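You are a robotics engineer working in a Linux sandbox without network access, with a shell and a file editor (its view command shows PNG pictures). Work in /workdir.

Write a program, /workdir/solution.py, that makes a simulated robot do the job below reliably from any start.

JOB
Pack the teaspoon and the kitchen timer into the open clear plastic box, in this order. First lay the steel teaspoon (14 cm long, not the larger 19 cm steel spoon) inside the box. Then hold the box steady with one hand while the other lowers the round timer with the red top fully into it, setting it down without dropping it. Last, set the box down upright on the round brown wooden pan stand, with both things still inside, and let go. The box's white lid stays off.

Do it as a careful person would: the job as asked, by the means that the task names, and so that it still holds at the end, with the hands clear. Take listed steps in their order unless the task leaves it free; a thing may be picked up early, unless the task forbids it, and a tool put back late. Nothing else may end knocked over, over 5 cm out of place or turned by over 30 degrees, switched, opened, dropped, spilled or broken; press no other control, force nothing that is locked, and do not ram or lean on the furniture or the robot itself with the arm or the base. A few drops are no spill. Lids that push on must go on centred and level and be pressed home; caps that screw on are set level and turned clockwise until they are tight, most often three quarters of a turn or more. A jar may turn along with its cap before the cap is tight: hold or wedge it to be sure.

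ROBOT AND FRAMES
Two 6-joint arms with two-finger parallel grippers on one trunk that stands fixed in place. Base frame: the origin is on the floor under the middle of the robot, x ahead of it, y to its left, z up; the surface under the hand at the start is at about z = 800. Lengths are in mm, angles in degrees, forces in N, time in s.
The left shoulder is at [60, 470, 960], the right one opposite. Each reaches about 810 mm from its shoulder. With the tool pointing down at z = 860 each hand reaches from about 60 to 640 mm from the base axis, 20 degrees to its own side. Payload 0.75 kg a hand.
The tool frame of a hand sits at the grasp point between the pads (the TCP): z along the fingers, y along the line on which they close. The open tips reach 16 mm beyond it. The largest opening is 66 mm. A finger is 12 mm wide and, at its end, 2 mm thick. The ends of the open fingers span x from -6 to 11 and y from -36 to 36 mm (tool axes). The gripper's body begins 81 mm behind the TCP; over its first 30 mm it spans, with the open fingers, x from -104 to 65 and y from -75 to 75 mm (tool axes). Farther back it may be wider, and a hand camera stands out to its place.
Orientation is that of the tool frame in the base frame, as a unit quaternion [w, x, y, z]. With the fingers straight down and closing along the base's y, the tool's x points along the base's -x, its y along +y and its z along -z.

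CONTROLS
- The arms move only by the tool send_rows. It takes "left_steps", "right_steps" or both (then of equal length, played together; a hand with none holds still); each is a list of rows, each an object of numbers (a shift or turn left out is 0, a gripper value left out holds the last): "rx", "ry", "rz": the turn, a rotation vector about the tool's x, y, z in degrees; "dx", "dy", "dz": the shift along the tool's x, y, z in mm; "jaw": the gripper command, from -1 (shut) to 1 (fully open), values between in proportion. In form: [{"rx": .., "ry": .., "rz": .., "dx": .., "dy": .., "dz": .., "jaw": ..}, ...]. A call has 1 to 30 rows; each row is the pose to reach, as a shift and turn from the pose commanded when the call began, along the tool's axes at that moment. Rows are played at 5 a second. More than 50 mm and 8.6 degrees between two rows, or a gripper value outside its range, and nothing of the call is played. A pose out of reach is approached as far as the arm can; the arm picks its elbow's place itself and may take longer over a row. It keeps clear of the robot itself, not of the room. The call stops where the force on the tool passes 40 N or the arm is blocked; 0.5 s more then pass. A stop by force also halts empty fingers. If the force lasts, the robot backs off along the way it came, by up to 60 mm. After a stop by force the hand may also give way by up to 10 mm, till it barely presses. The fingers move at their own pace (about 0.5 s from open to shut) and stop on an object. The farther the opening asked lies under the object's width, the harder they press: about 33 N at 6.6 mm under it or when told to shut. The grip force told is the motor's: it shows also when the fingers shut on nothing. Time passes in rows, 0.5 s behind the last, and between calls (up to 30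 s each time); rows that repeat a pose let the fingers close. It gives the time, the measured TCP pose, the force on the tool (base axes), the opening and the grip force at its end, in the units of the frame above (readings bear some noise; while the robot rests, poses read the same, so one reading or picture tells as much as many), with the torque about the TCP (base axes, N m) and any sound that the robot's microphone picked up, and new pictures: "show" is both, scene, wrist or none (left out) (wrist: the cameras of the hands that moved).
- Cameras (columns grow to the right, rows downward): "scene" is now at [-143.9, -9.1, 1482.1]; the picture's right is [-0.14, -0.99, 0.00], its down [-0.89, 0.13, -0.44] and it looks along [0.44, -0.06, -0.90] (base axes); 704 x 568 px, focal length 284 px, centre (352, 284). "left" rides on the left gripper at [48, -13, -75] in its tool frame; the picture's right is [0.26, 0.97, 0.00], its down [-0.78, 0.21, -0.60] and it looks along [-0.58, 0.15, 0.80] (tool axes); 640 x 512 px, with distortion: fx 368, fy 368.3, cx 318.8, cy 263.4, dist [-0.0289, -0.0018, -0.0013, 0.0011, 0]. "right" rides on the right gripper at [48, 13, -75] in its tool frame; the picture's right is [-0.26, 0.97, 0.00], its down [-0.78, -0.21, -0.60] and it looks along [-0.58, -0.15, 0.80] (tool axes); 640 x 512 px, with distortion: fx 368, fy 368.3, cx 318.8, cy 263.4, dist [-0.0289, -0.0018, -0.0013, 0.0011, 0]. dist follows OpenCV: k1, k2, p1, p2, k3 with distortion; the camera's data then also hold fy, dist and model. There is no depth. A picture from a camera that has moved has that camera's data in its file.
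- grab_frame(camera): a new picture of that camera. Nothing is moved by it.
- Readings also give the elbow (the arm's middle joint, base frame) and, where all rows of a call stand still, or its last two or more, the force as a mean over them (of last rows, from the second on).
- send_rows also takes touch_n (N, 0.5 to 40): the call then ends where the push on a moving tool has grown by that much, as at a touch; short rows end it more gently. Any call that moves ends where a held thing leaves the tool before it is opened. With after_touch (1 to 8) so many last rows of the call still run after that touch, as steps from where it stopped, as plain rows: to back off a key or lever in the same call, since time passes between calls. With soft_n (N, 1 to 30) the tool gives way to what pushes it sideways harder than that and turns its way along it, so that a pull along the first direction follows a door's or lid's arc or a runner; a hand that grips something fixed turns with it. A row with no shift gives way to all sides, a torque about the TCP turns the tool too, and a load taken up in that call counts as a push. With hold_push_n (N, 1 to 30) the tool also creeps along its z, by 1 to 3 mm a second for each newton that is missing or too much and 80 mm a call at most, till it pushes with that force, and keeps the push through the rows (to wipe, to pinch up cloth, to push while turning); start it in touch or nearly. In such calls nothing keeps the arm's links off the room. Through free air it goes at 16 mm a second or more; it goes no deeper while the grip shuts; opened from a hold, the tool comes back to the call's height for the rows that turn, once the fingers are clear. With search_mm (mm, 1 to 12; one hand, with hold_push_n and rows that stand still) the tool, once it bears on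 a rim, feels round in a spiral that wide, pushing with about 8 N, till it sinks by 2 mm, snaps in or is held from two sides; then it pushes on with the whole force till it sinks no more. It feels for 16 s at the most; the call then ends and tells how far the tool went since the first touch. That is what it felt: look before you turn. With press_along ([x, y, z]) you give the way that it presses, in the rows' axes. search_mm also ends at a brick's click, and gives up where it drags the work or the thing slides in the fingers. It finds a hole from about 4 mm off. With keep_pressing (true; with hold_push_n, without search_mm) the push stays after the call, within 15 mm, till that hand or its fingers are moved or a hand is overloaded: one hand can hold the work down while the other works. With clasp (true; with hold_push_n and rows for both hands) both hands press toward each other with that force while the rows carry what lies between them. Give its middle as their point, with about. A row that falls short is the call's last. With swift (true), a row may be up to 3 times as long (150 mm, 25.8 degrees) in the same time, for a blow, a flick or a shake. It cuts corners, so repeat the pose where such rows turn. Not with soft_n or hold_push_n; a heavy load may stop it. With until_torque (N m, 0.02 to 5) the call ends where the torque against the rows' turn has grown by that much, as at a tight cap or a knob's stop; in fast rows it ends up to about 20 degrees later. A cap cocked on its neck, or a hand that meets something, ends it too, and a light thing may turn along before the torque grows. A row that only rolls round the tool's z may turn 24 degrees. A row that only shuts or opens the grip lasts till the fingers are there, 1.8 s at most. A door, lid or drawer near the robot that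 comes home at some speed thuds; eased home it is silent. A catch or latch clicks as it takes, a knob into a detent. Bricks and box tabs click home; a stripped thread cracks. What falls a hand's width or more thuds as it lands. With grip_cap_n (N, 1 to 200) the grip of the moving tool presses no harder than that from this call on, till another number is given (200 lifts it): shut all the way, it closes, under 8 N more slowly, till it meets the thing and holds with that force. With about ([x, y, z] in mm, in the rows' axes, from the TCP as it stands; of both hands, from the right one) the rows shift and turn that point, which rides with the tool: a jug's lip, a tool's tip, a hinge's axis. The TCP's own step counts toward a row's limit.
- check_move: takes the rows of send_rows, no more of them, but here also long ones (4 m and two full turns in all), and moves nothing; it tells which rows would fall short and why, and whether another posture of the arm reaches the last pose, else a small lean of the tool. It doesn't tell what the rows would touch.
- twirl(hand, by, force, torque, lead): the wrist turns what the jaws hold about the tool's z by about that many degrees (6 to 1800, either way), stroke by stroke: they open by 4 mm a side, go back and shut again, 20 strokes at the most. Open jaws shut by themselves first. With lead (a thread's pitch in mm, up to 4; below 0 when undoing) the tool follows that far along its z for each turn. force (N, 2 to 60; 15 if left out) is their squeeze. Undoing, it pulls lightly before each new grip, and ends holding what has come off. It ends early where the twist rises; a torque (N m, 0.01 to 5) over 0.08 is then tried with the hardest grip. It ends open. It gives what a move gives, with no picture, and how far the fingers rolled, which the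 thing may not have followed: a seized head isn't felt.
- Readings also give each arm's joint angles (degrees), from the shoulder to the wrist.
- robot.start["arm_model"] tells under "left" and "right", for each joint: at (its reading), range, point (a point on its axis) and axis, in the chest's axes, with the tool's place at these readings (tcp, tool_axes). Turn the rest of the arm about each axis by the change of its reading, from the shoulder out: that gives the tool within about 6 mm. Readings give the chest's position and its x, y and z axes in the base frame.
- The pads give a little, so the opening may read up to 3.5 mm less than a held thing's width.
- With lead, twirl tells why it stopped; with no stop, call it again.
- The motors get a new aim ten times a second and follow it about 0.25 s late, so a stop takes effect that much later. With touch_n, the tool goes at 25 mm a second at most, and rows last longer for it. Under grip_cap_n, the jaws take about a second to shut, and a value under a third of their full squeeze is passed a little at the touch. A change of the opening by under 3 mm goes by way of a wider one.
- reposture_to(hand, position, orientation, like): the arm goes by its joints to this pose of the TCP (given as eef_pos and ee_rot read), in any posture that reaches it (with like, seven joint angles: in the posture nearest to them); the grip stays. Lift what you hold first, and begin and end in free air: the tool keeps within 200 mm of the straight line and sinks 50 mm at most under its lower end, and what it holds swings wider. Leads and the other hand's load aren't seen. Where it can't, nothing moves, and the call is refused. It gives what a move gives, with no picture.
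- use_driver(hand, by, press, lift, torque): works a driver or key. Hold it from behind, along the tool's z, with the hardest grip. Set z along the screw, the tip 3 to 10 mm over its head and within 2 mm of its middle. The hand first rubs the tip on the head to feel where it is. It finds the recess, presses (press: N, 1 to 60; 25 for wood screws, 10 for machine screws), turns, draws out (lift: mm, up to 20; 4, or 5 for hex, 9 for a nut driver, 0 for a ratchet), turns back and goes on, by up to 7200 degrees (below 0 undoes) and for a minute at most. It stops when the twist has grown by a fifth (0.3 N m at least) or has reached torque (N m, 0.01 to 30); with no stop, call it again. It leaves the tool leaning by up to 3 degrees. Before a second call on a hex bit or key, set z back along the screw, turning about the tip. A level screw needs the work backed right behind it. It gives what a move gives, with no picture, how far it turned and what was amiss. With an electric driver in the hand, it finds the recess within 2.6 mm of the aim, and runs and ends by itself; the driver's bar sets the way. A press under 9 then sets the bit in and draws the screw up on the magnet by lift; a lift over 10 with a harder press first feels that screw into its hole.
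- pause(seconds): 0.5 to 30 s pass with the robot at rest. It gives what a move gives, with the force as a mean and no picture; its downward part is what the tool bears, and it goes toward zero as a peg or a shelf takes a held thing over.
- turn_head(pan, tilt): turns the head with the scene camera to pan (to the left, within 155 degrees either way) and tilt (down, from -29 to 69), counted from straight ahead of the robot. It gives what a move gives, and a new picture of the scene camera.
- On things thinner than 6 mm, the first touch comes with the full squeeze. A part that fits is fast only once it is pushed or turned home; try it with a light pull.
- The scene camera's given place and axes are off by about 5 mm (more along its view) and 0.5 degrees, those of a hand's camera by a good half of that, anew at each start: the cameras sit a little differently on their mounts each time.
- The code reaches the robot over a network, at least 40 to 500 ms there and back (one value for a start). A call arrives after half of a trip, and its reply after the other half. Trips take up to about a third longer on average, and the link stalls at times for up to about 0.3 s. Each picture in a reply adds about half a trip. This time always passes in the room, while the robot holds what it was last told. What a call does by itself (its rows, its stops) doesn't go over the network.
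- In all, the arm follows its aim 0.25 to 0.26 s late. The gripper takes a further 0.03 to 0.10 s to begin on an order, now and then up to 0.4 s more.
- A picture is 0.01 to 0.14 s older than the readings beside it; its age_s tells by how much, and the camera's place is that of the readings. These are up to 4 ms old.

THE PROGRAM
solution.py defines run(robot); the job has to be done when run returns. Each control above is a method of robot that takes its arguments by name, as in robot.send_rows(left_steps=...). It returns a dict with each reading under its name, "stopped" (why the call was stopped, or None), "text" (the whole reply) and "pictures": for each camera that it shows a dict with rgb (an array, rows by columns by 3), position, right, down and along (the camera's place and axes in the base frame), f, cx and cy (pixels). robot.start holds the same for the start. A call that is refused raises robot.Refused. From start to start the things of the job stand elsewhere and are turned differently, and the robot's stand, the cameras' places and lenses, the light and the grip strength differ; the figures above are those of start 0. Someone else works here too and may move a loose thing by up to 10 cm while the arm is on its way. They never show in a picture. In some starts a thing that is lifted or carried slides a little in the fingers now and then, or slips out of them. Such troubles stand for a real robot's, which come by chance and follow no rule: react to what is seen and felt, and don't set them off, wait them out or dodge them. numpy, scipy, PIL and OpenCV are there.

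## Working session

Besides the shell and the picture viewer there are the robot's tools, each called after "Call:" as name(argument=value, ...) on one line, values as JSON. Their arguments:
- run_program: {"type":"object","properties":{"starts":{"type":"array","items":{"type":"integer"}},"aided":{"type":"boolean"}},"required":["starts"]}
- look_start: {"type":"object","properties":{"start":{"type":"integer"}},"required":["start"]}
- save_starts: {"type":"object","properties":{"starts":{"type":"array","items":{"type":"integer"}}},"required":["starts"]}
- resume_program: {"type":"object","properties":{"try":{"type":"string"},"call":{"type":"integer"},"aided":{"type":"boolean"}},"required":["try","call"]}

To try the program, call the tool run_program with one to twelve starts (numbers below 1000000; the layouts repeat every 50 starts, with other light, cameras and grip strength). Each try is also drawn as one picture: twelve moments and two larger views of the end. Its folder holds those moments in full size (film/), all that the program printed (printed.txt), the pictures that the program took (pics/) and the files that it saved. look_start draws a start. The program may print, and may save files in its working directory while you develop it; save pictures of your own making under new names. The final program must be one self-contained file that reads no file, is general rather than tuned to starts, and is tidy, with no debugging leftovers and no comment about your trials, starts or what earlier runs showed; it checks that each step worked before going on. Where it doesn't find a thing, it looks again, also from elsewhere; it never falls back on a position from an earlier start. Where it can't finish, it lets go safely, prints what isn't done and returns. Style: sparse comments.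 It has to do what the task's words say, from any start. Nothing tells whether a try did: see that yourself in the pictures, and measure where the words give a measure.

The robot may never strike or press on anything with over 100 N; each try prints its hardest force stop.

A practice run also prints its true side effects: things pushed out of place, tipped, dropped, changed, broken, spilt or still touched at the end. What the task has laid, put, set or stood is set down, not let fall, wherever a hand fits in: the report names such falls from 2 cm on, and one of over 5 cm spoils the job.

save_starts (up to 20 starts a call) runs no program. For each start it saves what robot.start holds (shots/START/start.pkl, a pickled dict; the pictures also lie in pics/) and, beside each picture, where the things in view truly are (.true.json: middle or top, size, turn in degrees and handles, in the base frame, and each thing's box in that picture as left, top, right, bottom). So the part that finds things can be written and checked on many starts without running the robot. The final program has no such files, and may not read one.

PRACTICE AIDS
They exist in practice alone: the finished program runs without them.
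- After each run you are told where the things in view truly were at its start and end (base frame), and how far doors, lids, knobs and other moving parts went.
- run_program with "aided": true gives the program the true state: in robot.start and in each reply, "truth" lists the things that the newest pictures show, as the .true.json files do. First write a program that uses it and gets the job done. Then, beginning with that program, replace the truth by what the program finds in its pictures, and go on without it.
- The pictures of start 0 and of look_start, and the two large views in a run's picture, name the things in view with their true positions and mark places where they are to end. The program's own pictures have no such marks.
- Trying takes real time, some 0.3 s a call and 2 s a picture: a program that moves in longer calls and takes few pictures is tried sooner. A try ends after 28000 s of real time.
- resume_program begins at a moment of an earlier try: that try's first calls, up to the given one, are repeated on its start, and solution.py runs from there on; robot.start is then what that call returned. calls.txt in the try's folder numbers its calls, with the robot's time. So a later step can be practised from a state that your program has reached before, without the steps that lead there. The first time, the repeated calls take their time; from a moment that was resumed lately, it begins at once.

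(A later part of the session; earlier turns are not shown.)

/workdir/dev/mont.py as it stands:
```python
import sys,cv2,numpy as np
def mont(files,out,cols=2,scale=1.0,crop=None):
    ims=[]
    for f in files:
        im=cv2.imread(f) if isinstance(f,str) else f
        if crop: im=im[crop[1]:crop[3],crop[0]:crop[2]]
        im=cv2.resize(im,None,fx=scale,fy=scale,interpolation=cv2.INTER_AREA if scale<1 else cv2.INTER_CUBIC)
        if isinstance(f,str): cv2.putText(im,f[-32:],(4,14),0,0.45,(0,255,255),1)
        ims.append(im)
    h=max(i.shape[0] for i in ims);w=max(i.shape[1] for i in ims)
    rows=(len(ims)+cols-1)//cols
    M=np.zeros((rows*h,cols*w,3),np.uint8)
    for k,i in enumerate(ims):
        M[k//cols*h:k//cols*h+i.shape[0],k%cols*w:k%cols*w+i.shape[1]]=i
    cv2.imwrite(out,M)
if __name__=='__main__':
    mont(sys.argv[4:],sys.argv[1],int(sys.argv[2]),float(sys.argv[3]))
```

Call:
run_program(starts=[133,111,119,135,109,127,134,114], aided=true)

```text
start 133: the program ran to its end; ended at 163 s after 97 calls; force stops 0; side effects: none; picture: runs/022_start133/film.png
truly, at the start (base frame, mm): teaspoon middle [256.0, 105.0, 807.0], turned -72.0 degrees; food box middle [368.0, 45.0, 830.0], turned -101.0 degrees; kitchen timer middle [310.0, -98.0, 817.0], turned 176.0 degrees; wooden pan stand middle [339.0, 347.0, 807.0], turned 91.0 degrees; dial middle [310.0, -98.0, 848.0], turned to 0.0 degrees (shut 0.0, open 355.0); green grape middle [532.0, 293.0, 812.0], turned -24.0 degrees; black grape middle [537.0, 270.0, 812.0], turned -111.0 degrees; banana slice middle [546.0, 18.0, 818.0], turned -41.0 degrees; green grape middle [549.0, 248.0, 812.0], turned 82.0 degrees; banana slice middle [546.0, 19.0, 809.0],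 turned -35.0 degrees; banana slice middle [542.0, 63.0, 818.0], turned -84.0 degrees; orange segment middle [554.0, 312.0, 811.0], turned 95.0 degrees; banana slice middle [543.0, 61.0, 809.0], turned -76.0 degrees; orange segment middle [565.0, 263.0, 812.0], turned 141.0 degrees; black grape middle [566.0, 232.0, 812.0], turned 69.0 degrees; banana slice middle [552.0, 97.0, 818.0], turned 30.0 degrees
truly, at the end (base frame, mm): teaspoon middle [339.0, 350.0, 824.0], turned 66.0 degrees; food box middle [340.0, 348.0, 843.0], turned -102.0 degrees; kitchen timer middle [339.0, 324.0, 841.0], turned 172.0 degrees; wooden pan stand middle [339.0, 347.0, 806.0], turned 91.0 degrees; dial middle [340.0, 318.0, 870.0], turned to -0.0 degrees (shut 0.0, open 355.0); lid middle [350.0, 549.0, 813.0], turned -90.0 degrees; green grape middle [532.0, 293.0, 812.0], turned -24.0 degrees; left burner knob middle [529.0, -497.0, 856.0], turned to 0.0 degrees (shut 0.0, open 140.0); black grape middle [537.0, 270.0, 812.0], turned -111.0 degrees; orange segment middle [554.0, 312.0, 811.0], turned 95.0 degrees; green grape middle [549.0, 248.0, 812.0], turned 82.0 degrees; orange segment middle [565.0, 263.0, 812.0], turned 141.0 degrees; apple wedge middle [584.0, 326.0, 813.0], turned -82.0 degrees; green grape middle [590.0, 359.0, 812.0], turned -23.0 degrees; black grape middle [566.0, 232.0, 812.0], turned 69.0 degrees; green grape middle [589.0, 278.0, 812.0], turned -51.0 degrees
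truly, parts that move: dial turns from 0 (shut) to 355 (open) degrees: 0 at the start, 0 to 0 on the way, -0 at the end; left burner knob turns from 0 (shut) to 140 (open) degrees: 0 at the start, 0 to 0 on the way, 0 at the end
The box stands on the pan stand with the teaspoon and the timer in it.

start 111: the program ran to its end; ended at 189 s after 119 calls; force stops 0; side effects: none; picture: runs/022_start111/film.png
truly, at the start (base frame, mm): teaspoon middle [402.0, 66.0, 807.0], turned -1.0 degrees; food box middle [352.0, -74.0, 830.0], turned -32.0 degrees; kitchen timer middle [340.0, -297.0, 817.0], turned 151.0 degrees; wooden pan stand middle [297.0, 208.0, 807.0], turned 98.0 degrees; dial middle [340.0, -297.0, 848.0], turned to 0.0 degrees (shut 0.0, open 355.0); banana slice middle [542.0, 13.0, 818.0], turned -84.0 degrees; banana slice middle [552.0, 47.0, 818.0], turned 30.0 degrees; banana slice middle [543.0, 11.0, 809.0], turned -76.0 degrees; banana slice middle [552.0, 46.0, 809.0], turned 21.0 degrees; banana slice middle [546.0, -32.0, 818.0], turned -41.0 degrees; banana slice middle [546.0, -31.0, 809.0], turned -35.0 degrees; black grape middle [537.0, 220.0, 812.0], turned -111.0 degrees; green grape middle [549.0, 198.0, 812.0], turned 82.0 degrees; green grape middle [532.0, 243.0, 812.0], turned -24.0 degrees; round cake mould middle [595.0, -235.0, 829.0], turned -90.0 degrees; banana slice middle [577.0, -7.0, 816.0], turned -34.0 degrees
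truly, at the end (base frame, mm): teaspoon middle [292.0, 208.0, 824.0], turned 74.0 degrees; food box middle [293.0, 207.0, 843.0], turned -97.0 degrees; kitchen timer middle [294.0, 184.0, 841.0], turned 147.0 degrees; wooden pan stand middle [297.0, 208.0, 806.0], turned 98.0 degrees; dial middle [296.0, 178.0, 871.0], turned to -0.0 degrees (shut 0.0, open 355.0); lid middle [350.0, 499.0, 813.0], turned -90.0 degrees; green grape middle [532.0, 243.0, 812.0], turned -24.0 degrees; orange segment middle [554.0, 261.0, 811.0], turned 95.0 degrees; black grape middle [537.0, 220.0, 812.0], turned -111.0 degrees; left burner knob middle [529.0, -547.0, 856.0], turned to 0.0 degrees (shut 0.0, open 140.0); green grape middle [590.0, 309.0, 812.0], turned -23.0 degrees; green grape middle [549.0, 198.0, 812.0], turned 82.0 degrees; apple wedge middle [585.0, 275.0, 813.0], turned -82.0 degrees; orange segment middle [565.0, 213.0, 812.0], turned 141.0 degrees; green grape middle [589.0, 228.0, 812.0], turned -51.0 degrees; round cake mould middle [595.0, -235.0, 829.0], turned -90.0 degrees
truly, parts that move: dial turns from 0 (shut) to 355 (open) degrees: 0 at the start, 0 to 0.2 on the way, -0 at the end; left burner knob turns from 0 (shut) to 140 (open) degrees: 0 at the start, 0 to 0 on the way, 0 at the end; top drawer slides from 0 (shut) to 665 (open) mm: 0 at the start, 0 to 0 on the way, 0 at the end
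The box stands on the pan stand with the teaspoon and the timer in it.

start 119: the program ran to its end; ended at 277 s after 145 calls; force stops 0; side effects: none; picture: runs/022_start119/film.png
truly, at the start (base frame, mm): teaspoon middle [396.0, 72.0, 807.0], turned 50.0 degrees; food box middle [344.0, -133.0, 830.0], turned 16.0 degrees; kitchen timer middle [420.0, -347.0, 817.0], turned 96.0 degrees; wooden pan stand middle [328.0, 298.0, 807.0], turned -122.0 degrees; dial middle [420.0, -347.0, 848.0], turned to 0.0 degrees (shut 0.0, open 355.0); round cake mould middle [595.0, -235.0, 829.0], turned -90.0 degrees; banana slice middle [546.0, -32.0, 818.0], turned -41.0 degrees; banana slice middle [546.0, -31.0, 809.0], turned -35.0 degrees; spoilt banana slice middle [584.0, -60.0, 809.0], turned 96.0 degrees; banana slice middle [542.0, 13.0, 818.0], turned -84.0 degrees; mango cube middle [604.0, -37.0, 825.0], turned -153.0 degrees; banana slice middle [543.0, 11.0, 809.0], turned -76.0 degrees; banana slice middle [577.0, -7.0, 816.0], turned -34.0 degrees; mango cube middle [604.0, -39.0, 812.0], turned -151.0 degrees; banana slice middle [573.0, -5.0, 808.0], turned -27.0 degrees; banana slice middle [552.0, 47.0, 818.0], turned 30.0 degrees
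truly, at the end (base frame, mm): teaspoon middle [327.0, 298.0, 824.0], turned 74.0 degrees; food box middle [329.0, 296.0, 843.0], turned 85.0 degrees; kitchen timer middle [330.0, 271.0, 840.0], turned 93.0 degrees; wooden pan stand middle [328.0, 298.0, 806.0], turned -122.0 degrees; dial middle [333.0, 265.0, 870.0], turned to 0.0 degrees (shut 0.0, open 355.0); lid middle [350.0, 499.0, 813.0], turned -90.0 degrees; green grape middle [532.0, 243.0, 812.0], turned -24.0 degrees; left burner knob middle [529.0, -547.0, 856.0], turned to 0.0 degrees (shut 0.0, open 140.0); black grape middle [537.0, 220.0, 812.0], turned -111.0 degrees; orange segment middle [554.0, 262.0, 811.0], turned 95.0 degrees; green grape middle [549.0, 198.0, 812.0], turned 82.0 degrees; green grape middle [590.0, 309.0, 812.0], turned -23.0 degrees; apple wedge middle [584.0, 276.0, 813.0], turned -82.0 degrees; orange segment middle [565.0, 213.0, 812.0], turned 141.0 degrees; round cake mould middle [595.0, -235.0, 829.0], turned -90.0 degrees; steel plate of wedges and grapes middle [605.0, 240.0, 809.0], turned -90.0 degrees
truly, parts that move: dial turns from 0 (shut) to 355 (open) degrees: 0 at the start, 0 to 0.2 on the way, 0 at the end; left burner knob turns from 0 (shut) to 140 (open) degrees: 0 at the start, 0 to 0 on the way, 0 at the end; top drawer slides from 0 (shut) to 665 (open) mm: 0 at the start, 0 to 0 on the way, 0 at the end
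The box stands on the pan stand with the teaspoon and the timer in it.

start 135: the program ran to its end; ended at 242 s after 150 calls; force stops 0; side effects: none; picture: runs/022_start135/film.png
truly, at the start (base frame, mm): teaspoon middle [447.0, 78.0, 807.0], turned -1.0 degrees; food box middle [392.0, -47.0, 830.0], turned -87.0 degrees; kitchen timer middle [496.0, -194.0, 817.0], turned -78.0 degrees; wooden pan stand middle [433.0, 290.0, 807.0], turned -123.0 degrees; dial middle [496.0, -194.0, 848.0], turned to 0.0 degrees (shut 0.0, open 355.0); banana slice middle [596.0, -32.0, 818.0], turned -41.0 degrees; banana slice middle [596.0, -31.0, 809.0], turned -35.0 degrees; banana slice middle [592.0, 13.0, 818.0], turned -84.0 degrees; black grape middle [587.0, 220.0, 812.0], turned -111.0 degrees; green grape middle [582.0, 243.0, 812.0], turned -24.0 degrees; green grape middle [599.0, 198.0, 812.0], turned 82.0 degrees; spoilt banana slice middle [634.0, -60.0, 809.0], turned 96.0 degrees; banana slice middle [627.0, -7.0, 816.0], turned -34.0 degrees; round cake mould middle [645.0, -235.0, 829.0], turned -90.0 degrees; banana slice middle [602.0, 47.0, 818.0], turned 30.0 degrees; banana slice middle [623.0, -5.0, 808.0], turned -27.0 degrees
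truly, at the end (base frame, mm): teaspoon middle [435.0, 289.0, 824.0], turned 76.0 degrees; food box middle [433.0, 288.0, 843.0], turned -95.0 degrees; kitchen timer middle [435.0, 264.0, 841.0], turned -77.0 degrees; wooden pan stand middle [433.0, 290.0, 806.0], turned -123.0 degrees; dial middle [438.0, 258.0, 871.0], turned to -0.0 degrees (shut 0.0, open 355.0); lid middle [400.0, 499.0, 813.0], turned -90.0 degrees; left burner knob middle [579.0, -547.0, 856.0], turned to 0.0 degrees (shut 0.0, open 140.0); orange segment middle [604.0, 262.0, 811.0], turned 95.0 degrees; apple wedge middle [634.0, 276.0, 813.0], turned -82.0 degrees; orange segment middle [615.0, 213.0, 812.0], turned 141.0 degrees; round cake mould middle [645.0, -235.0, 829.0], turned -90.0 degrees; steel plate of wedges and grapes middle [655.0, 240.0, 809.0], turned -90.0 degrees; apple wedge middle [679.0, 273.0, 812.0], turned -74.0 degrees; orange segment middle [656.0, 186.0, 811.0], turned 41.0 degrees; apple wedge middle [680.0, 215.0, 814.0], turned 163.0 degrees; kitchen scale middle [670.0, 520.0, 809.0], turned -90.0 degrees
truly, parts that move: dial turns from 0 (shut) to 355 (open) degrees: 0 at the start, 0 to 0.1 on the way, -0 at the end; left burner knob turns from 0 (shut) to 140 (open) degrees: 0 at the start, 0 to 0 on the way, 0 at the end; kitchen scale tare button slides from 0 (shut) to 2 (open) mm: -0 at the start, -0 to -0 on the way, -0 at the end; top drawer slides from 0 (shut) to 665 (open) mm: 0 at the start, 0 to 0 on the way, 0 at the end
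The box stands on the pan stand with the teaspoon and the timer in it.

start 109: the program ran to its end; ended at 205 s after 116 calls; force stops 0; side effects: none; picture: runs/022_start109/film.png
truly, at the start (base frame, mm): teaspoon middle [426.0, 36.0, 807.0], turned 88.0 degrees; food box middle [306.0, -14.0, 830.0], turned 167.0 degrees; kitchen timer middle [410.0, -290.0, 817.0], turned 8.0 degrees; wooden pan stand middle [355.0, 227.0, 807.0], turned 73.0 degrees; dial middle [410.0, -290.0, 848.0], turned to 0.0 degrees (shut 0.0, open 355.0); banana slice middle [552.0, 47.0, 818.0], turned 30.0 degrees; banana slice middle [542.0, 13.0, 818.0], turned -84.0 degrees; banana slice middle [552.0, 47.0, 809.0], turned 21.0 degrees; black grape middle [537.0, 220.0, 812.0], turned -111.0 degrees; banana slice middle [543.0, 11.0, 809.0], turned -76.0 degrees; green grape middle [549.0, 198.0, 812.0], turned 82.0 degrees; green grape middle [532.0, 243.0, 812.0], turned -24.0 degrees; black grape middle [566.0, 182.0, 812.0], turned 69.0 degrees; banana slice middle [546.0, -32.0, 818.0], turned -41.0 degrees; banana slice middle [546.0, -31.0, 809.0], turned -35.0 degrees; orange segment middle [565.0, 213.0, 812.0], turned 141.0 degrees
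truly, at the end (base frame, mm): teaspoon middle [354.0, 228.0, 824.0], turned 77.0 degrees; food box middle [354.0, 226.0, 843.0], turned 87.0 degrees; kitchen timer middle [357.0, 204.0, 841.0], turned 5.0 degrees; wooden pan stand middle [355.0, 227.0, 806.0], turned 73.0 degrees; dial middle [360.0, 198.0, 871.0], turned to 0.2 degrees (shut 0.0, open 355.0); lid middle [350.0, 499.0, 813.0], turned -90.0 degrees; green grape middle [532.0, 243.0, 812.0], turned -24.0 degrees; left burner knob middle [529.0, -547.0, 856.0], turned to 0.0 degrees (shut 0.0, open 140.0); black grape middle [537.0, 220.0, 812.0], turned -111.0 degrees; orange segment middle [554.0, 262.0, 811.0], turned 95.0 degrees; green grape middle [549.0, 198.0, 812.0], turned 82.0 degrees; green grape middle [590.0, 309.0, 812.0], turned -23.0 degrees; apple wedge middle [584.0, 276.0, 813.0], turned -82.0 degrees; round cake mould middle [595.0, -235.0, 829.0], turned -90.0 degrees; orange segment middle [565.0, 213.0, 812.0], turned 141.0 degrees; green grape middle [589.0, 228.0, 812.0], turned -51.0 degrees
truly, parts that move: dial turns from 0 (shut) to 355 (open) degrees: 0 at the start, 0 to 0.4 on the way, 0.2 at the end; left burner knob turns from 0 (shut) to 140 (open) degrees: 0 at the start, 0 to 0 on the way, 0 at the end; top drawer slides from 0 (shut) to 665 (open) mm: 0 at the start, 0 to 0 on the way, 0 at the end
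The box stands on the pan stand with the teaspoon and the timer in it.

start 127: the program ran to its end; ended at 151 s after 75 calls; force stops 0; side effects: none; picture: runs/022_start127/film.png
truly, at the start (base frame, mm): teaspoon middle [356.0, 77.0, 807.0], turned -152.0 degrees; food box middle [391.0, -87.0, 830.0], turned -48.0 degrees; kitchen timer middle [412.0, -290.0, 817.0], turned -144.0 degrees; wooden pan stand middle [336.0, 220.0, 807.0], turned 179.0 degrees; dial middle [412.0, -290.0, 848.0], turned to 0.0 degrees (shut 0.0, open 355.0); banana slice middle [592.0, 13.0, 818.0], turned -84.0 degrees; banana slice middle [602.0, 47.0, 818.0], turned 30.0 degrees; banana slice middle [593.0, 11.0, 809.0], turned -76.0 degrees; banana slice middle [602.0, 47.0, 809.0], turned 21.0 degrees; banana slice middle [596.0, -32.0, 818.0], turned -41.0 degrees; banana slice middle [596.0, -31.0, 809.0], turned -35.0 degrees; black grape middle [587.0, 220.0, 812.0], turned -111.0 degrees; green grape middle [599.0, 198.0, 812.0], turned 82.0 degrees; green grape middle [582.0, 243.0, 812.0], turned -24.0 degrees; banana slice middle [627.0, -7.0, 816.0], turned -34.0 degrees; black grape middle [616.0, 182.0, 812.0], turned 69.0 degrees
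truly, at the end (base frame, mm): teaspoon middle [361.0, 68.0, 807.0], turned -158.0 degrees; food box middle [391.0, -87.0, 830.0], turned -48.0 degrees; kitchen timer middle [412.0, -290.0, 817.0], turned -144.0 degrees; wooden pan stand middle [336.0, 220.0, 807.0], turned 179.0 degrees; dial middle [412.0, -290.0, 848.0], turned to 0.0 degrees (shut 0.0, open 355.0); lid middle [400.0, 499.0, 813.0], turned -90.0 degrees; left burner knob middle [579.0, -547.0, 856.0], turned to 0.0 degrees (shut 0.0, open 140.0); kitchen scale tare button middle [584.0, 465.0, 819.0], slid to -0.0 (shut 0.0, open 2.0); green grape middle [582.0, 243.0, 812.0], turned -24.0 degrees; black grape middle [587.0, 220.0, 812.0], turned -111.0 degrees; orange segment middle [604.0, 262.0, 811.0], turned 95.0 degrees; round cake mould middle [645.0, -235.0, 829.0], turned -90.0 degrees; green grape middle [599.0, 198.0, 812.0], turned 82.0 degrees; green grape middle [640.0, 309.0, 812.0], turned -23.0 degrees; apple wedge middle [634.0, 276.0, 813.0], turned -82.0 degrees; orange segment middle [615.0, 213.0, 812.0], turned 141.0 degrees
truly, parts that move: dial turns from 0 (shut) to 355 (open) degrees: 0 at the start, 0 to 0 on the way, 0 at the end; kitchen scale tare button slides from 0 (shut) to 2 (open) mm: -0 at the start, -0 to -0 on the way, -0 at the end; left burner knob turns from 0 (shut) to 140 (open) degrees: 0 at the start, 0 to 0 on the way, 0 at the end
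Setback: the teaspoon is not where it was.
Setback: the teaspoon is not where it was.
Setback: the teaspoon is not where it was.
Setback: the teaspoon is not where it was.
Setback: the teaspoon is not where it was.
Setback: the teaspoon is not where it was.
Not done: the teaspoon is not in the box, the timer is not in the box, the box is not properly on the pan stand.

start 134: the program ran to its end; ended at 334 s after 173 calls; force stops 0; side effects: none; picture: runs/022_start134/film.png
truly, at the start (base frame, mm): teaspoon middle [441.0, 26.0, 807.0], turned 143.0 degrees; food box middle [340.0, -117.0, 830.0], turned -26.0 degrees; kitchen timer middle [379.0, -302.0, 817.0], turned 95.0 degrees; wooden pan stand middle [344.0, 269.0, 807.0], turned 5.0 degrees; dial middle [379.0, -302.0, 848.0], turned to 0.0 degrees (shut 0.0, open 355.0); banana slice middle [596.0, -82.0, 818.0], turned -41.0 degrees; banana slice middle [596.0, -81.0, 809.0], turned -35.0 degrees; banana slice middle [592.0, -37.0, 818.0], turned -84.0 degrees; banana slice middle [593.0, -39.0, 809.0], turned -76.0 degrees; round cake mould middle [645.0, -285.0, 829.0], turned -90.0 degrees; spoilt banana slice middle [634.0, -110.0, 809.0], turned 96.0 degrees; banana slice middle [627.0, -57.0, 816.0], turned -34.0 degrees; mango cube middle [654.0, -87.0, 825.0], turned -153.0 degrees; banana slice middle [623.0, -55.0, 808.0], turned -27.0 degrees; banana slice middle [602.0, -3.0, 818.0], turned 30.0 degrees; mango cube middle [654.0, -89.0, 812.0], turned -151.0 degrees
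truly, at the end (base frame, mm): teaspoon middle [337.0, 267.0, 824.0], turned 75.0 degrees; food box middle [340.0, 266.0, 843.0], turned -95.0 degrees; kitchen timer middle [341.0, 240.0, 840.0], turned 92.0 degrees; wooden pan stand middle [344.0, 269.0, 806.0], turned 5.0 degrees; dial middle [344.0, 234.0, 870.0], turned to 0.0 degrees (shut 0.0, open 355.0); lid middle [400.0, 449.0, 813.0], turned -90.0 degrees; green grape middle [582.0, 193.0, 812.0], turned -24.0 degrees; orange segment middle [604.0, 211.0, 811.0], turned 95.0 degrees; black grape middle [587.0, 170.0, 812.0], turned -111.0 degrees; round cake mould middle [645.0, -285.0, 829.0], turned -90.0 degrees; left burner knob middle [579.0, -597.0, 856.0], turned to 0.0 degrees (shut 0.0, open 140.0); apple wedge middle [635.0, 225.0, 813.0], turned -82.0 degrees; green grape middle [599.0, 148.0, 812.0], turned 82.0 degrees; orange segment middle [615.0, 163.0, 812.0], turned 141.0 degrees; green grape middle [639.0, 178.0, 812.0], turned -51.0 degrees; black grape middle [616.0, 132.0, 812.0], turned 69.0 degrees
truly, parts that move: dial turns from 0 (shut) to 355 (open) degrees: 0 at the start, 0 to 0 on the way, 0 at the end; kitchen scale tare button slides from 0 (shut) to 2 (open) mm: -0 at the start, -0 to -0 on the way, -0 at the end; left burner knob turns from 0 (shut) to 140 (open) degrees: 0 at the start, 0 to 0 on the way, 0 at the end; top drawer slides from 0 (shut) to 665 (open) mm: 0 at the start, 0 to 0 on the way, 0 at the end
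Setback: the box is not where it was.
The box stands on the pan stand with the teaspoon and the timer in it.

start 114: the program ran to its end; ended at 260 s after 133 calls; force stops 0; side effects: none; picture: runs/022_start114/film.png
truly, at the start (base frame, mm): teaspoon middle [392.0, 156.0, 807.0], turned 42.0 degrees; food box middle [396.0, -16.0, 830.0], turned -1.0 degrees; kitchen timer middle [255.0, -94.0, 817.0], turned 158.0 degrees; wooden pan stand middle [349.0, 325.0, 807.0], turned 74.0 degrees; dial middle [255.0, -94.0, 848.0], turned to 0.0 degrees (shut 0.0, open 355.0); banana slice middle [552.0, 97.0, 818.0], turned 30.0 degrees; black grape middle [537.0, 270.0, 812.0], turned -111.0 degrees; banana slice middle [542.0, 63.0, 818.0], turned -84.0 degrees; green grape middle [549.0, 248.0, 812.0], turned 82.0 degrees; banana slice middle [552.0, 96.0, 809.0], turned 21.0 degrees; green grape middle [532.0, 293.0, 812.0], turned -24.0 degrees; banana slice middle [543.0, 61.0, 809.0], turned -76.0 degrees; black grape middle [566.0, 232.0, 812.0], turned 69.0 degrees; banana slice middle [546.0, 18.0, 818.0], turned -41.0 degrees; orange segment middle [565.0, 263.0, 812.0], turned 141.0 degrees; banana slice middle [546.0, 19.0, 809.0], turned -35.0 degrees
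truly, at the end (base frame, mm): teaspoon middle [344.0, 325.0, 824.0], turned 78.0 degrees; food box middle [345.0, 324.0, 843.0], turned 86.0 degrees; kitchen timer middle [347.0, 301.0, 841.0], turned 152.0 degrees; wooden pan stand middle [349.0, 325.0, 806.0], turned 74.0 degrees; dial middle [350.0, 295.0, 871.0], turned to 0.2 degrees (shut 0.0, open 355.0); lid middle [350.0, 549.0, 813.0], turned -90.0 degrees; left burner knob middle [529.0, -497.0, 856.0], turned to 0.0 degrees (shut 0.0, open 140.0); green grape middle [532.0, 293.0, 812.0], turned -24.0 degrees; black grape middle [537.0, 270.0, 812.0], turned -111.0 degrees; orange segment middle [554.0, 311.0, 811.0], turned 95.0 degrees; green grape middle [549.0, 248.0, 812.0], turned 82.0 degrees; orange segment middle [565.0, 263.0, 812.0], turned 141.0 degrees; kitchen scale tare button middle [534.0, 515.0, 819.0], slid to -0.0 (shut 0.0, open 2.0); apple wedge middle [585.0, 325.0, 813.0], turned -82.0 degrees; green grape middle [590.0, 359.0, 812.0], turned -23.0 degrees; black grape middle [566.0, 232.0, 812.0], turned 69.0 degrees
truly, parts that move: dial turns from 0 (shut) to 355 (open) degrees: 0 at the start, 0 to 0.4 on the way, 0.2 at the end; left burner knob turns from 0 (shut) to 140 (open) degrees: 0 at the start, 0 to 0 on the way, 0 at the end; kitchen scale tare button slides from 0 (shut) to 2 (open) mm: -0 at the start, -0 to -0 on the way, -0 at the end
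Setback: the teaspoon is not where it was.
The box stands on the pan stand with the teaspoon and the timer in it.
```

```bash
cd /workdir; cut -c1-190 runs/022_start127/log.txt | head -90; ls runs/022_start127 | head -60 | tr '\n' ' '
```

```text
  #1 l move to [ 400.  240. 1070.] err [-1.5  0.6 -4.3] 
  #3 l move to [310. 350. 990.] err [ 2.5 -0.1  0.7] 
  #4 r move to [ 400. -240. 1070.] err [-1.7 -0.1 -5. ] 
  #6 r move to [ 310. -350.  990.] err [ 1.5 -0.4 -0.4] 
== survey #9
  v001 #10 timer m1.00 s1.00 f1.00 d [ 2.4  0.7 -0.  -0.   0.  -2. ]
  places box [392. -88. 800.] 132 timer [ 419. -293.  800.] 0 teaspoon [355.  74. 800.] -151 pan stand [332. 217. 800.] 0 edge 265.0
TRUTH #10  | d box [391, -87, 830] y-48 t0 | spoon [356, 77, 807] y-152 t0 | timer [412, -290, 817] y-144 t0 0.0
== take_spoon #10 right
  #11 r move to [294.  73. 900.] err [-0.  -2.2 -4.5] 
  v002 #12 teaspoon m0.80 s1.00 f0.77 d [ -7.4 -19.2  -0.    5.9   2.9  -1. ] cam [-10.4  -6.3  30.   -1.7   4.3  -1.9]
  v003 #12 teaspoon m0.68 s1.00 f0.81 d [ 10.4 -14.1  -0.   16.6   8.9  -0.1] cam [ 2.3 -6.2  0.5 -2.5 -1.6  1.4]
  v004 #12 teaspoon m0.75 s1.00 f0.78 d [ 5.2  4.9  0.  -8.  -4.6 -2.3] cam [ 1.2  4.5 -0.1  1.8 -0.4 -0.2]
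  v005 #12 teaspoon m0.86 s1.00 f0.73 d [ 20.6  15.  -10.4 -12.4 -20.1   1.7] cam [-2.4  6.9 17.7  3.2  0.4 -0.7]
  v006 #12 teaspoon m0.83 s1.00 f0.80 d [ 24.5   7.3 -11.1   6.2  -7.    2.6] cam [ 0.4  3.2 16.4  1.7 -1.2  0.4]
  #13 r move to [346.  54. 876.] err [-1.   0.9 -0.3] 
  #14 r move to [346.  54. 824.] err [ 0.6 -0.9  3.2] 
  v007 #15 teaspoon m0.32 s0.54 f0.11 d [-9.7 14.7 -0.   2.6  1.4  0.5] cam [-2.7  6.8  4.6  2.9  1.6 -1.4]
SETBACK the teaspoon is not where it was
TRUTH #15  | d box [391, -87, 830] y-48 t0 | spoon [357, 75, 807] y-152 t13 | timer [412, -290, 817] y-144 t0 0.0
TRUTH #17    before | d box [391, -87, 830] y-48 t0 | spoon [357, 75, 807] y-152 t13 | timer [412, -290, 817] y-144 t0 0.0
TRUTH #18 r jaw 45.8 w 46.1 | d box [391, -87, 830] y-48 t0 | spoon [357, 75, 807] y-152 t13 | timer [412, -290, 817] y-144 t0 0.0
  #19 r move to [347.  53. 895.] err [-0.2  0.5 -2.7] 
== survey #19
  #20 r move to [ 310. -350.  990.] err [-3.5  1.3  0.9] 
  v008 #21 timer m1.00 s1.00 f1.00 d [ 2.4  0.5 -0.  -0.   0.  -2.7]
  v009 #21 pan stand m1.00 s1.00 f1.00 d [-0.   0.1  0.1  0.  -0.  -1.7]
  places box [392. -88. 800.] 132 timer [ 419. -293.  800.] 0 teaspoon [358.  73. 800.] -149 pan stand [332. 217. 800.] 0 edge 265.0
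TRUTH #21  | d box [391, -87, 830] y-48 t0 | spoon [357, 75, 807] y-152 t13 | timer [412, -290, 817] y-144 t0 0.0
== take_spoon #21 right
  #22 r move to [288.  54. 900.] err [ 3.1 -3.  -2.9] 
  v010 #23 teaspoon m0.65 s1.00 f0.39 d [ 9.9  4.5 -0.1  1.4  0.8 -0.9] cam [-1.2  0.8  4.4  0.4  0.3 -1.1]
  v011 #23 teaspoon m0.45 s1.00 f0.59 d [-1.  -4.6  0.   4.2  2.4  0.2] cam [-0.7 -3.4  1.3 -1.3  0.3  0.9]
  v012 #23 teaspoon m0.68 s1.00 f0.52 d [-1.7 -2.8  0.   4.1  2.5 -2.3] cam [-0.9 -4.1  0.7 -1.6  0.3  1.3]
  v013 #23 teaspoon m0.53 s1.00 f0.64 d [ 1.   3.2  5.4 -0.7 -2.3 -0.8] cam [ 0.6 -0.1 -0.5  0.  -0.  -0. ]
  v014 #23 teaspoon m0.66 s1.00 f0.64 d [ 4.5  0.7 -3.8 20.7 -4.9  2.7] cam [-0.3 -2.6  0.2 -1.1 -0.3  0.4]
  #24 r move to [348.  49. 875.] err [-0.7  1.7  0.5] 
  #25 r move to [348.  49. 823.] err [-0.9 -1.6  3.4] 
  v015 #26 teaspoon m0.38 s0.55 f0.10 d [-7.7 15.1  0.   2.7  1.6  2.7] cam [-0.4  4.5  3.2  2.6  1.6  0.2]
SETBACK the teaspoon is not where it was
TRUTH #26  | d box [391, -87, 830] y-48 t0 | spoon [357, 75, 807] y-153 t13 | timer [412, -290, 817] y-144 t0 0.0
TRUTH #28    before | d box [391, -87, 830] y-48 t0 | spoon [357, 75, 807] y-153 t13 | timer [412, -290, 817] y-144 t0 0.0
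TRUTH #29 r jaw 46.3 w 46.1 | d box [391, -87, 830] y-48 t0 | spoon [357, 75, 807] y-153 t13 | timer [412, -290, 817] y-144 t0 0.0
  #30 r move to [348.  48. 895.] err [ 1.2  2.4 -5.7] 
== survey #30
  #31 r move to [ 310. -350.  990.] err [-1.6 -1.   3.3] 
  v016 #32 timer m1.00 s1.00 f1.00 d [ 2.5  0.6 -0.  -0.   0.  -0.7]
  v017 #32 pan stand m1.00 s1.00 f1.00 d [-0.1  0.2  0.1  0.  -0.  -1.9]
  places box [392. -88. 800.] 132 timer [ 419. -293.  800.] 0 teaspoon [358.  72. 800.] -150 pan stand [332. 217. 800.] 0 edge 265.0
TRUTH #32  | d box [391, -87, 830] y-48 t0 | spoon [357, 75, 807] y-153 t13 | timer [412, -290, 817] y-144 t0 0.0
== take_spoon #32 right
  #33 r move to [287.  51. 900.] err [ 0.3 -2.1 -2.6] 
  v018 #34 teaspoon m0.40 s1.00 f0.65 d [ 1.5 -3.1  0.   1.5  0.9 -2. ] cam [ 0.5 -0.  -1.4 -0.1 -0.2  0.1]
  v019 #34 teaspoon m0.50 s1.00 f0.66 d [-0.  -7.7 -0.   6.7  3.7  1. ] cam [-0.8 -2.7  1.5 -1.   0.4  0.5]
  v020 #34 teaspoon m0.67 s1.00 f0.60 d [ 1.4 -3.1  0.   3.5  2.  -2.1] cam [-0.4 -1.1  0.1 -0.5  0.1  0.3]
  v021 #34 teaspoon m0.48 s1.00 f0.52 d [ 5.1  1.5  2.3 -4.8 -2.8  1. ] cam [ 0.2  0.5  0.1  0.3  0.1 -0.2]
  v022 #34 teaspoon m0.59 s1.00 f0.63 d [-9.3 -6.1 12.5 11.9 12.7 -6.4] cam [ 1.4 -2.1 -1.5 -0.9 -0.6  0.4]
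  #35 r move to [350.  45. 875.] err [-3.   0.  -0.3] 
  #36 r move to [350.  45. 823.] err [0.9 0.7 2.6] 
  v023 #37 teaspoon m0.13 s0.55 f0.11 d [-5.   8.5 -0.   2.2  1.3 -1.3] cam [ 0.5  5.2  3.1  2.5  1.1 -1.8]
SETBACK the teaspoon is not where it was
TRUTH #37  | d box [391, -87, 830] y-48 t0 | spoon [358, 73, 807] y-154 t13 | timer [412, -290, 817] y-144 t0 0.0
TRUTH #39    before | d box [391, -87, 830] y-48 t0 | spoon [358, 73, 807] y-154 t13 | timer [412, -290, 817] y-144 t0 0.0
TRUTH #40 r jaw 46.0 w 46.1 | d box [391, -87, 830] y-48 t0 | spoon [358, 73, 807] y-154 t13 | timer [412, -290, 817] y-144 t0 0.0
  #41 r move to [350.  47. 895.] err [ 0.1  1.3 -3.7] 
== survey #41
  #42 r move to [ 310. -350.  990.] err [-1.7 -0.3  1.7] 
  v024 #43 timer m1.00 s1.00 f1.00 d [ 2.5  0.6 -0.  -0.   0.  -2.6]
  v025 #43 pan stand m1.00 s1.00 f1.00 d [-0.1  0.2  0.1  0.  -0.   2.1]
  places box [392. -88. 800.] 132 timer [ 419. -293.  800.] 0 teaspoon [359.  71. 800.] -151 pan stand [332. 217. 800.] 0 edge 265.0
TRUTH #43  | d box [391, -87, 830] y-48 t0 | spoon [358, 73, 807] y-154 t13 | timer [412, -290, 817] y-144 t0 0.0
== take_spoon #43 right
  #44 r move to [290.  46. 900.] err [-0.1 -2.2 -3.3] 
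  v026 #45 teaspoon m0.53 s1.00 f0.74 d [-5.6 -1.2  0.  -2.3 -1.4 -0.4] cam [-0.5 -0.2  1.   0.   0.7 -0.1]
  v027 #45 teaspoon m0.51 s1.00 f0.72 d [-4.2 -4.9 -0.   6.9  3.7  0.8] cam [-0.8 -1.8  0.9 -0.8  0.3  0.3]
  v028 #45 teaspoon m0.68 s1.00 f0.60 d [-2.4 -0.7 -0.1  3.5  1.9 -2.1] cam [-0.5 -0.7  1.7 -0.2  0.1  0.1]
  v029 #45 teaspoon m0.53 s1.00 f0.61 d [-5.8 -1.5 13.4  2.9  6.5 -1.2] cam [ 0.8 -0.8 -0.9 -0.3 -0.2  0.1]
  v030 #45 teaspoon m0.58 s1.00 f0.67 d [-12.2  -3.2  10.9  11.5  10.4  -5. ] cam [ 0.9 -1.8 -1.2 -0.8 -0.5  0.4]
  #46 r move to [349.  43. 875.] err [ 0.3 -0.2 -0.4] 
  #47 r move to [349.  43. 823.] err [0.1 0.3 4.7] 
  v031 #48 teaspoon m0.39 s0.55 f0.09 d [-3.7 12.6  0.   2.6  1.4  1. ] cam [2.2 3.2 2.  2.2 0.9 0.4]
SETBACK the teaspoon is not where it was
TRUTH #48  | d box [391, -87, 830] y-48 t0 | spoon [360, 70, 807] y-157 t13 | timer [412, -290, 817] y-144 t0 0.0
TRUTH #50    before | d box [391, -87, 830] y-48 t0 | spoon [360, 70, 807] y-157 t13 | timer [412, -290, 817] y-144 t0 0.0
TRUTH #51 r jaw 46.5 w 46.1 | d box [391, -87, 830] y-48 t0 | spoon [360, 70, 807] y-157 t13 | timer [412, -290, 817] y-144 t0 0.0
  #52 r move to [348.  44. 895.] err [ 0.5 -0.1 -5.2] 
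== survey #52
  #53 r move to [ 310. -350.  990.] err [-1.  1.  3.] 
  v032 #54 timer m1.00 s1.00 f1.00 d [ 2.6  0.6 -0.   0.   0.  -1. ]
  v033 #54 pan stand m1.00 s1.00 f1.00 d [-0.1  0.1  0.   0.  -0.  -2.1]
calls.txt film film.png fits.pkl log.pkl log.txt pics printed.txt solution.py v001_10_timer.jpg v002_12_teaspoon.jpg v003_12_teaspoon.jpg v004_12_teaspoon.jpg v005_12_teaspoon.jpg v006_12_teaspoon.jpg v007_15_teaspoon.jpg v008_21_timer.jpg v009_21_panstand.jpg v010_23_teaspoon.jpg v011_23_teaspoon.jpg v012_23_teaspoon.jpg v013_23_teaspoon.jpg v014_23_teaspoon.jpg v015_26_teaspoon.jpg v016_32_timer.jpg v017_32_panstand.jpg v018_34_teaspoon.jpg v019_34_teaspoon.jpg v020_34_teaspoon.jpg v021_34_teaspoon.jpg v022_34_teaspoon.jpg v023_37_teaspoon.jpg v024_43_timer.jpg v025_43_panstand.jpg v026_45_teaspoon.jpg v027_45_teaspoon.jpg v028_45_teaspoon.jpg v029_45_teaspoon.jpg v030_45_teaspoon.jpg v031_48_teaspoon.jpg v032_54_timer.jpg v033_54_panstand.jpg v034_56_teaspoon.jpg v035_56_teaspoon.jpg v036_56_teaspoon.jpg v037_56_teaspoon.jpg v038_56_teaspoon.jpg v039_59_teaspoon.jpg v040_65_timer.jpg v041_65_panstand.jpg v042_67_teaspoon.jpg v043_67_teaspoon.jpg v044_67_teaspoon.jpg v045_67_teaspoon.jpg v046_67_teaspoon.jpg v047_70_teaspoon.jpg 
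```

```bash
cd /workdir; for r in 134 114; do grep -n -B12 -A3 SETBACK runs/022_start$r/log.txt | cut -c1-190 | head -40; done; python3 dev/sp.py runs/022_* | cut -c1-160 | head -20
```

```text
50-TRUTH #46    before | d box [353, -122, 830] y-83 t0 | spoon [441, 26, 807] y143 t0 | timer [379, -302, 817] y95 t0 0.0
51-TRUTH #49 l jaw 0 w 4.7 | d box [353, -122, 830] y-83 t0 | spoon [441, 26, 807] y144 t4 | timer [379, -302, 817] y95 t0 0.0
52-  #50 l move to [450.  29. 827.] err [ 1.9 -0.7 -2.1] 
53-  v012 #51 teaspoon m0.79 s0.35 f0.35 d [-0.2  0.6  0.6 -0.3  0.3  0.3]
54-== lay_spoon #51 left
55-  #52 l move to [452.  29. 890.] err [-0.1  0.5  0.3] 
56-  #53 l move to [417.  51. 930.] err [1.3 0.2 0.3] 
57-  v013 #54 box m0.29 s0.24 f0.05 d [ 38.1 -34.1   0.    0.    0.  -10.3] cam [ 1.   0.3 -0.3  0.1 -0.6 -0.8]
58-  v014 #54 box m0.97 s0.00 f-0.00 d [19.9 56.5 18.1 -1.8 17.6 -8.1] cam [ 1.   1.5 -0.8  0.9 -0.8 -1.1]
59-  v015 #54 box m0.34 s0.14 f0.00 d [ 33.6 -40.3  -0.    0.1   0.3  -0.3] cam [-0.1 -0.1  0.  -0.   0.  -0. ]
60-  v016 #54 box m0.34 s0.23 f0.04 d [ 47.9 -32.5  -1.7   2.1  -1.9  23.6] cam [-1.2 -1.5  0.1 -0.3  0.2 -0.1]
61-  v017 #54 box m0.89 s0.00 f0.00 d [25.9 66.2 19.7 -4.  22.7 -9.1] cam [ 1.   1.4 -0.9  1.  -0.9 -1.2]
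62:SETBACK the box is not where it was
63-TRUTH #54  | d box [353, -122, 830] y-83 t0 | spoon [409, 47, 931] y90 t4 | timer [379, -302, 817] y95 t0 0.0
64-== survey #56
65-  #57 l move to [310. 350. 890.] err [ 0.  -0.6 -0.2] 
3-  #4 r move to [ 400. -240. 1070.] err [-1.7  1.8 -5.8] 
4-  #6 r move to [ 310. -350.  990.] err [ 1.8 -1.1  1.8] 
5-== survey #9
6-  v001 #10 timer m1.00 s1.00 f1.00 d [ 5.   1.2 -0.  -0.  -0.  -1.5]
7-  places box [411. -19. 800.] -1 timer [269. -97. 800.] 0 teaspoon [407. 154. 800.] 42 pan stand [361. 323. 800.] 0 edge 233.0
8-TRUTH #10  | d box [396, -16, 830] y-1 t0 | spoon [392, 156, 807] y42 t0 | timer [255, -94, 817] y158 t0 0.0
9-== take_spoon #10 left
10-  #12 l move to [428. 174. 900.] err [-0.3 -0.6 -4.2] 
11-  v002 #13 teaspoon m0.91 s1.00 f0.91 d [-12.1  -4.1  -0.   -0.8  -0.7   2.9] cam [ 0.5  0.   2.6 -0.  -0.2 -0. ]
12-  #14 l move to [396. 150. 876.] err [ 0.3  1.9 -1.4] 
13-  #15 l move to [396. 150. 824.] err [-0.1 -0.1  2.4] 
14-  v003 #16 teaspoon m0.11 s0.55 f0.03 d [ 4.6 -4.2  0.  -0.7 -0.6 -0.2] cam [ 1.4 -2.2 -0.5 -0.9 -0.6 -0.2]
15:SETBACK the teaspoon is not where it was
16-TRUTH #16  | d box [396, -16, 830] y-1 t0 | spoon [448, 199, 807] y41 t0 | timer [255, -94, 817] y158 t0 0.0
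17-TRUTH #17    before | d box [396, -16, 830] y-1 t0 | spoon [448, 199, 807] y41 t0 | timer [255, -94, 817] y158 t0 0.0
18-TRUTH #18 l jaw 46.0 w 46.1 | d box [396, -16, 830] y-1 t0 | spoon [448, 199, 807] y41 t0 | timer [255, -94, 817] y158 t0 0.0
022_start109 l #21 n3 w0 16 hand dy 0.7 spoon dy 0.0 yaw 0 tilt 0>1>0 w 5.0 5.0 g32
022_start111 l #46 n3 w0 16 hand dy -1.2 spoon dy -1.0 yaw 0 tilt 0>4>4 w 5.0 5.0 g33
022_start114 l #35 n3 w0 16 hand dy 1.0 spoon dy 0.0 yaw 1 tilt 0>3>3 w 5.2 5.2 g24
022_start119 l #22 n3 w0 16 hand dy 0.2 spoon dy 0.0 yaw 0 tilt 0>3>3 w 5.1 5.1 g22
022_start119 l #71 n3 w0 16 hand dy -0.4 spoon dy -1.0 yaw 0 tilt 0>1>1 w 5.1 5.1 g23
022_start133 l #26 n6 w0 16 hand dy 3.1 spoon dy 2.2 yaw -2 tilt 0>16>16 w 4.8 4.8 g25
022_start134 l #49 n6 w0 16 hand dy 1.5 spoon dy 0.0 yaw 1 tilt 0>4>4 w 4.7 4.7 g32
022_start134 l #102 n4 w0 16 hand dy 0.3 spoon dy 0.0 yaw 0 tilt 5>5>5 w 4.7 4.7 g32
022_start135 l #25 n5 w0 16 hand dy -0.9 spoon dy 1.0 yaw 0 tilt 0>3>3 w 5.1 5.1 g21
022_start135 l #75 n5 w0 16 hand dy -2.1 spoon dy 0.0 yaw 0 tilt 0>1>1 w 4.9 4.9 g21
```

```bash
cd /workdir; d=runs/022_start127; python3 dev/mont.py /tmp/m.png 3 0.9 $d/v002* $d/v004* $d/v005* $d/v007* $d/v010* $d/v018*; ls $d/pics | head -20 | tr '\n' ' '
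```

```text
000_left.json 000_left.png 000_right.json 000_right.png 000_scene.json 000_scene.png 002_left.json 002_left.png 006_right.json 006_right.png 009_scene.json 009_scene.png 012_scene.json 012_scene.png 015_right.json 015_right.png 018_right.json 018_right.png 026_scene.json 026_scene.png 
```

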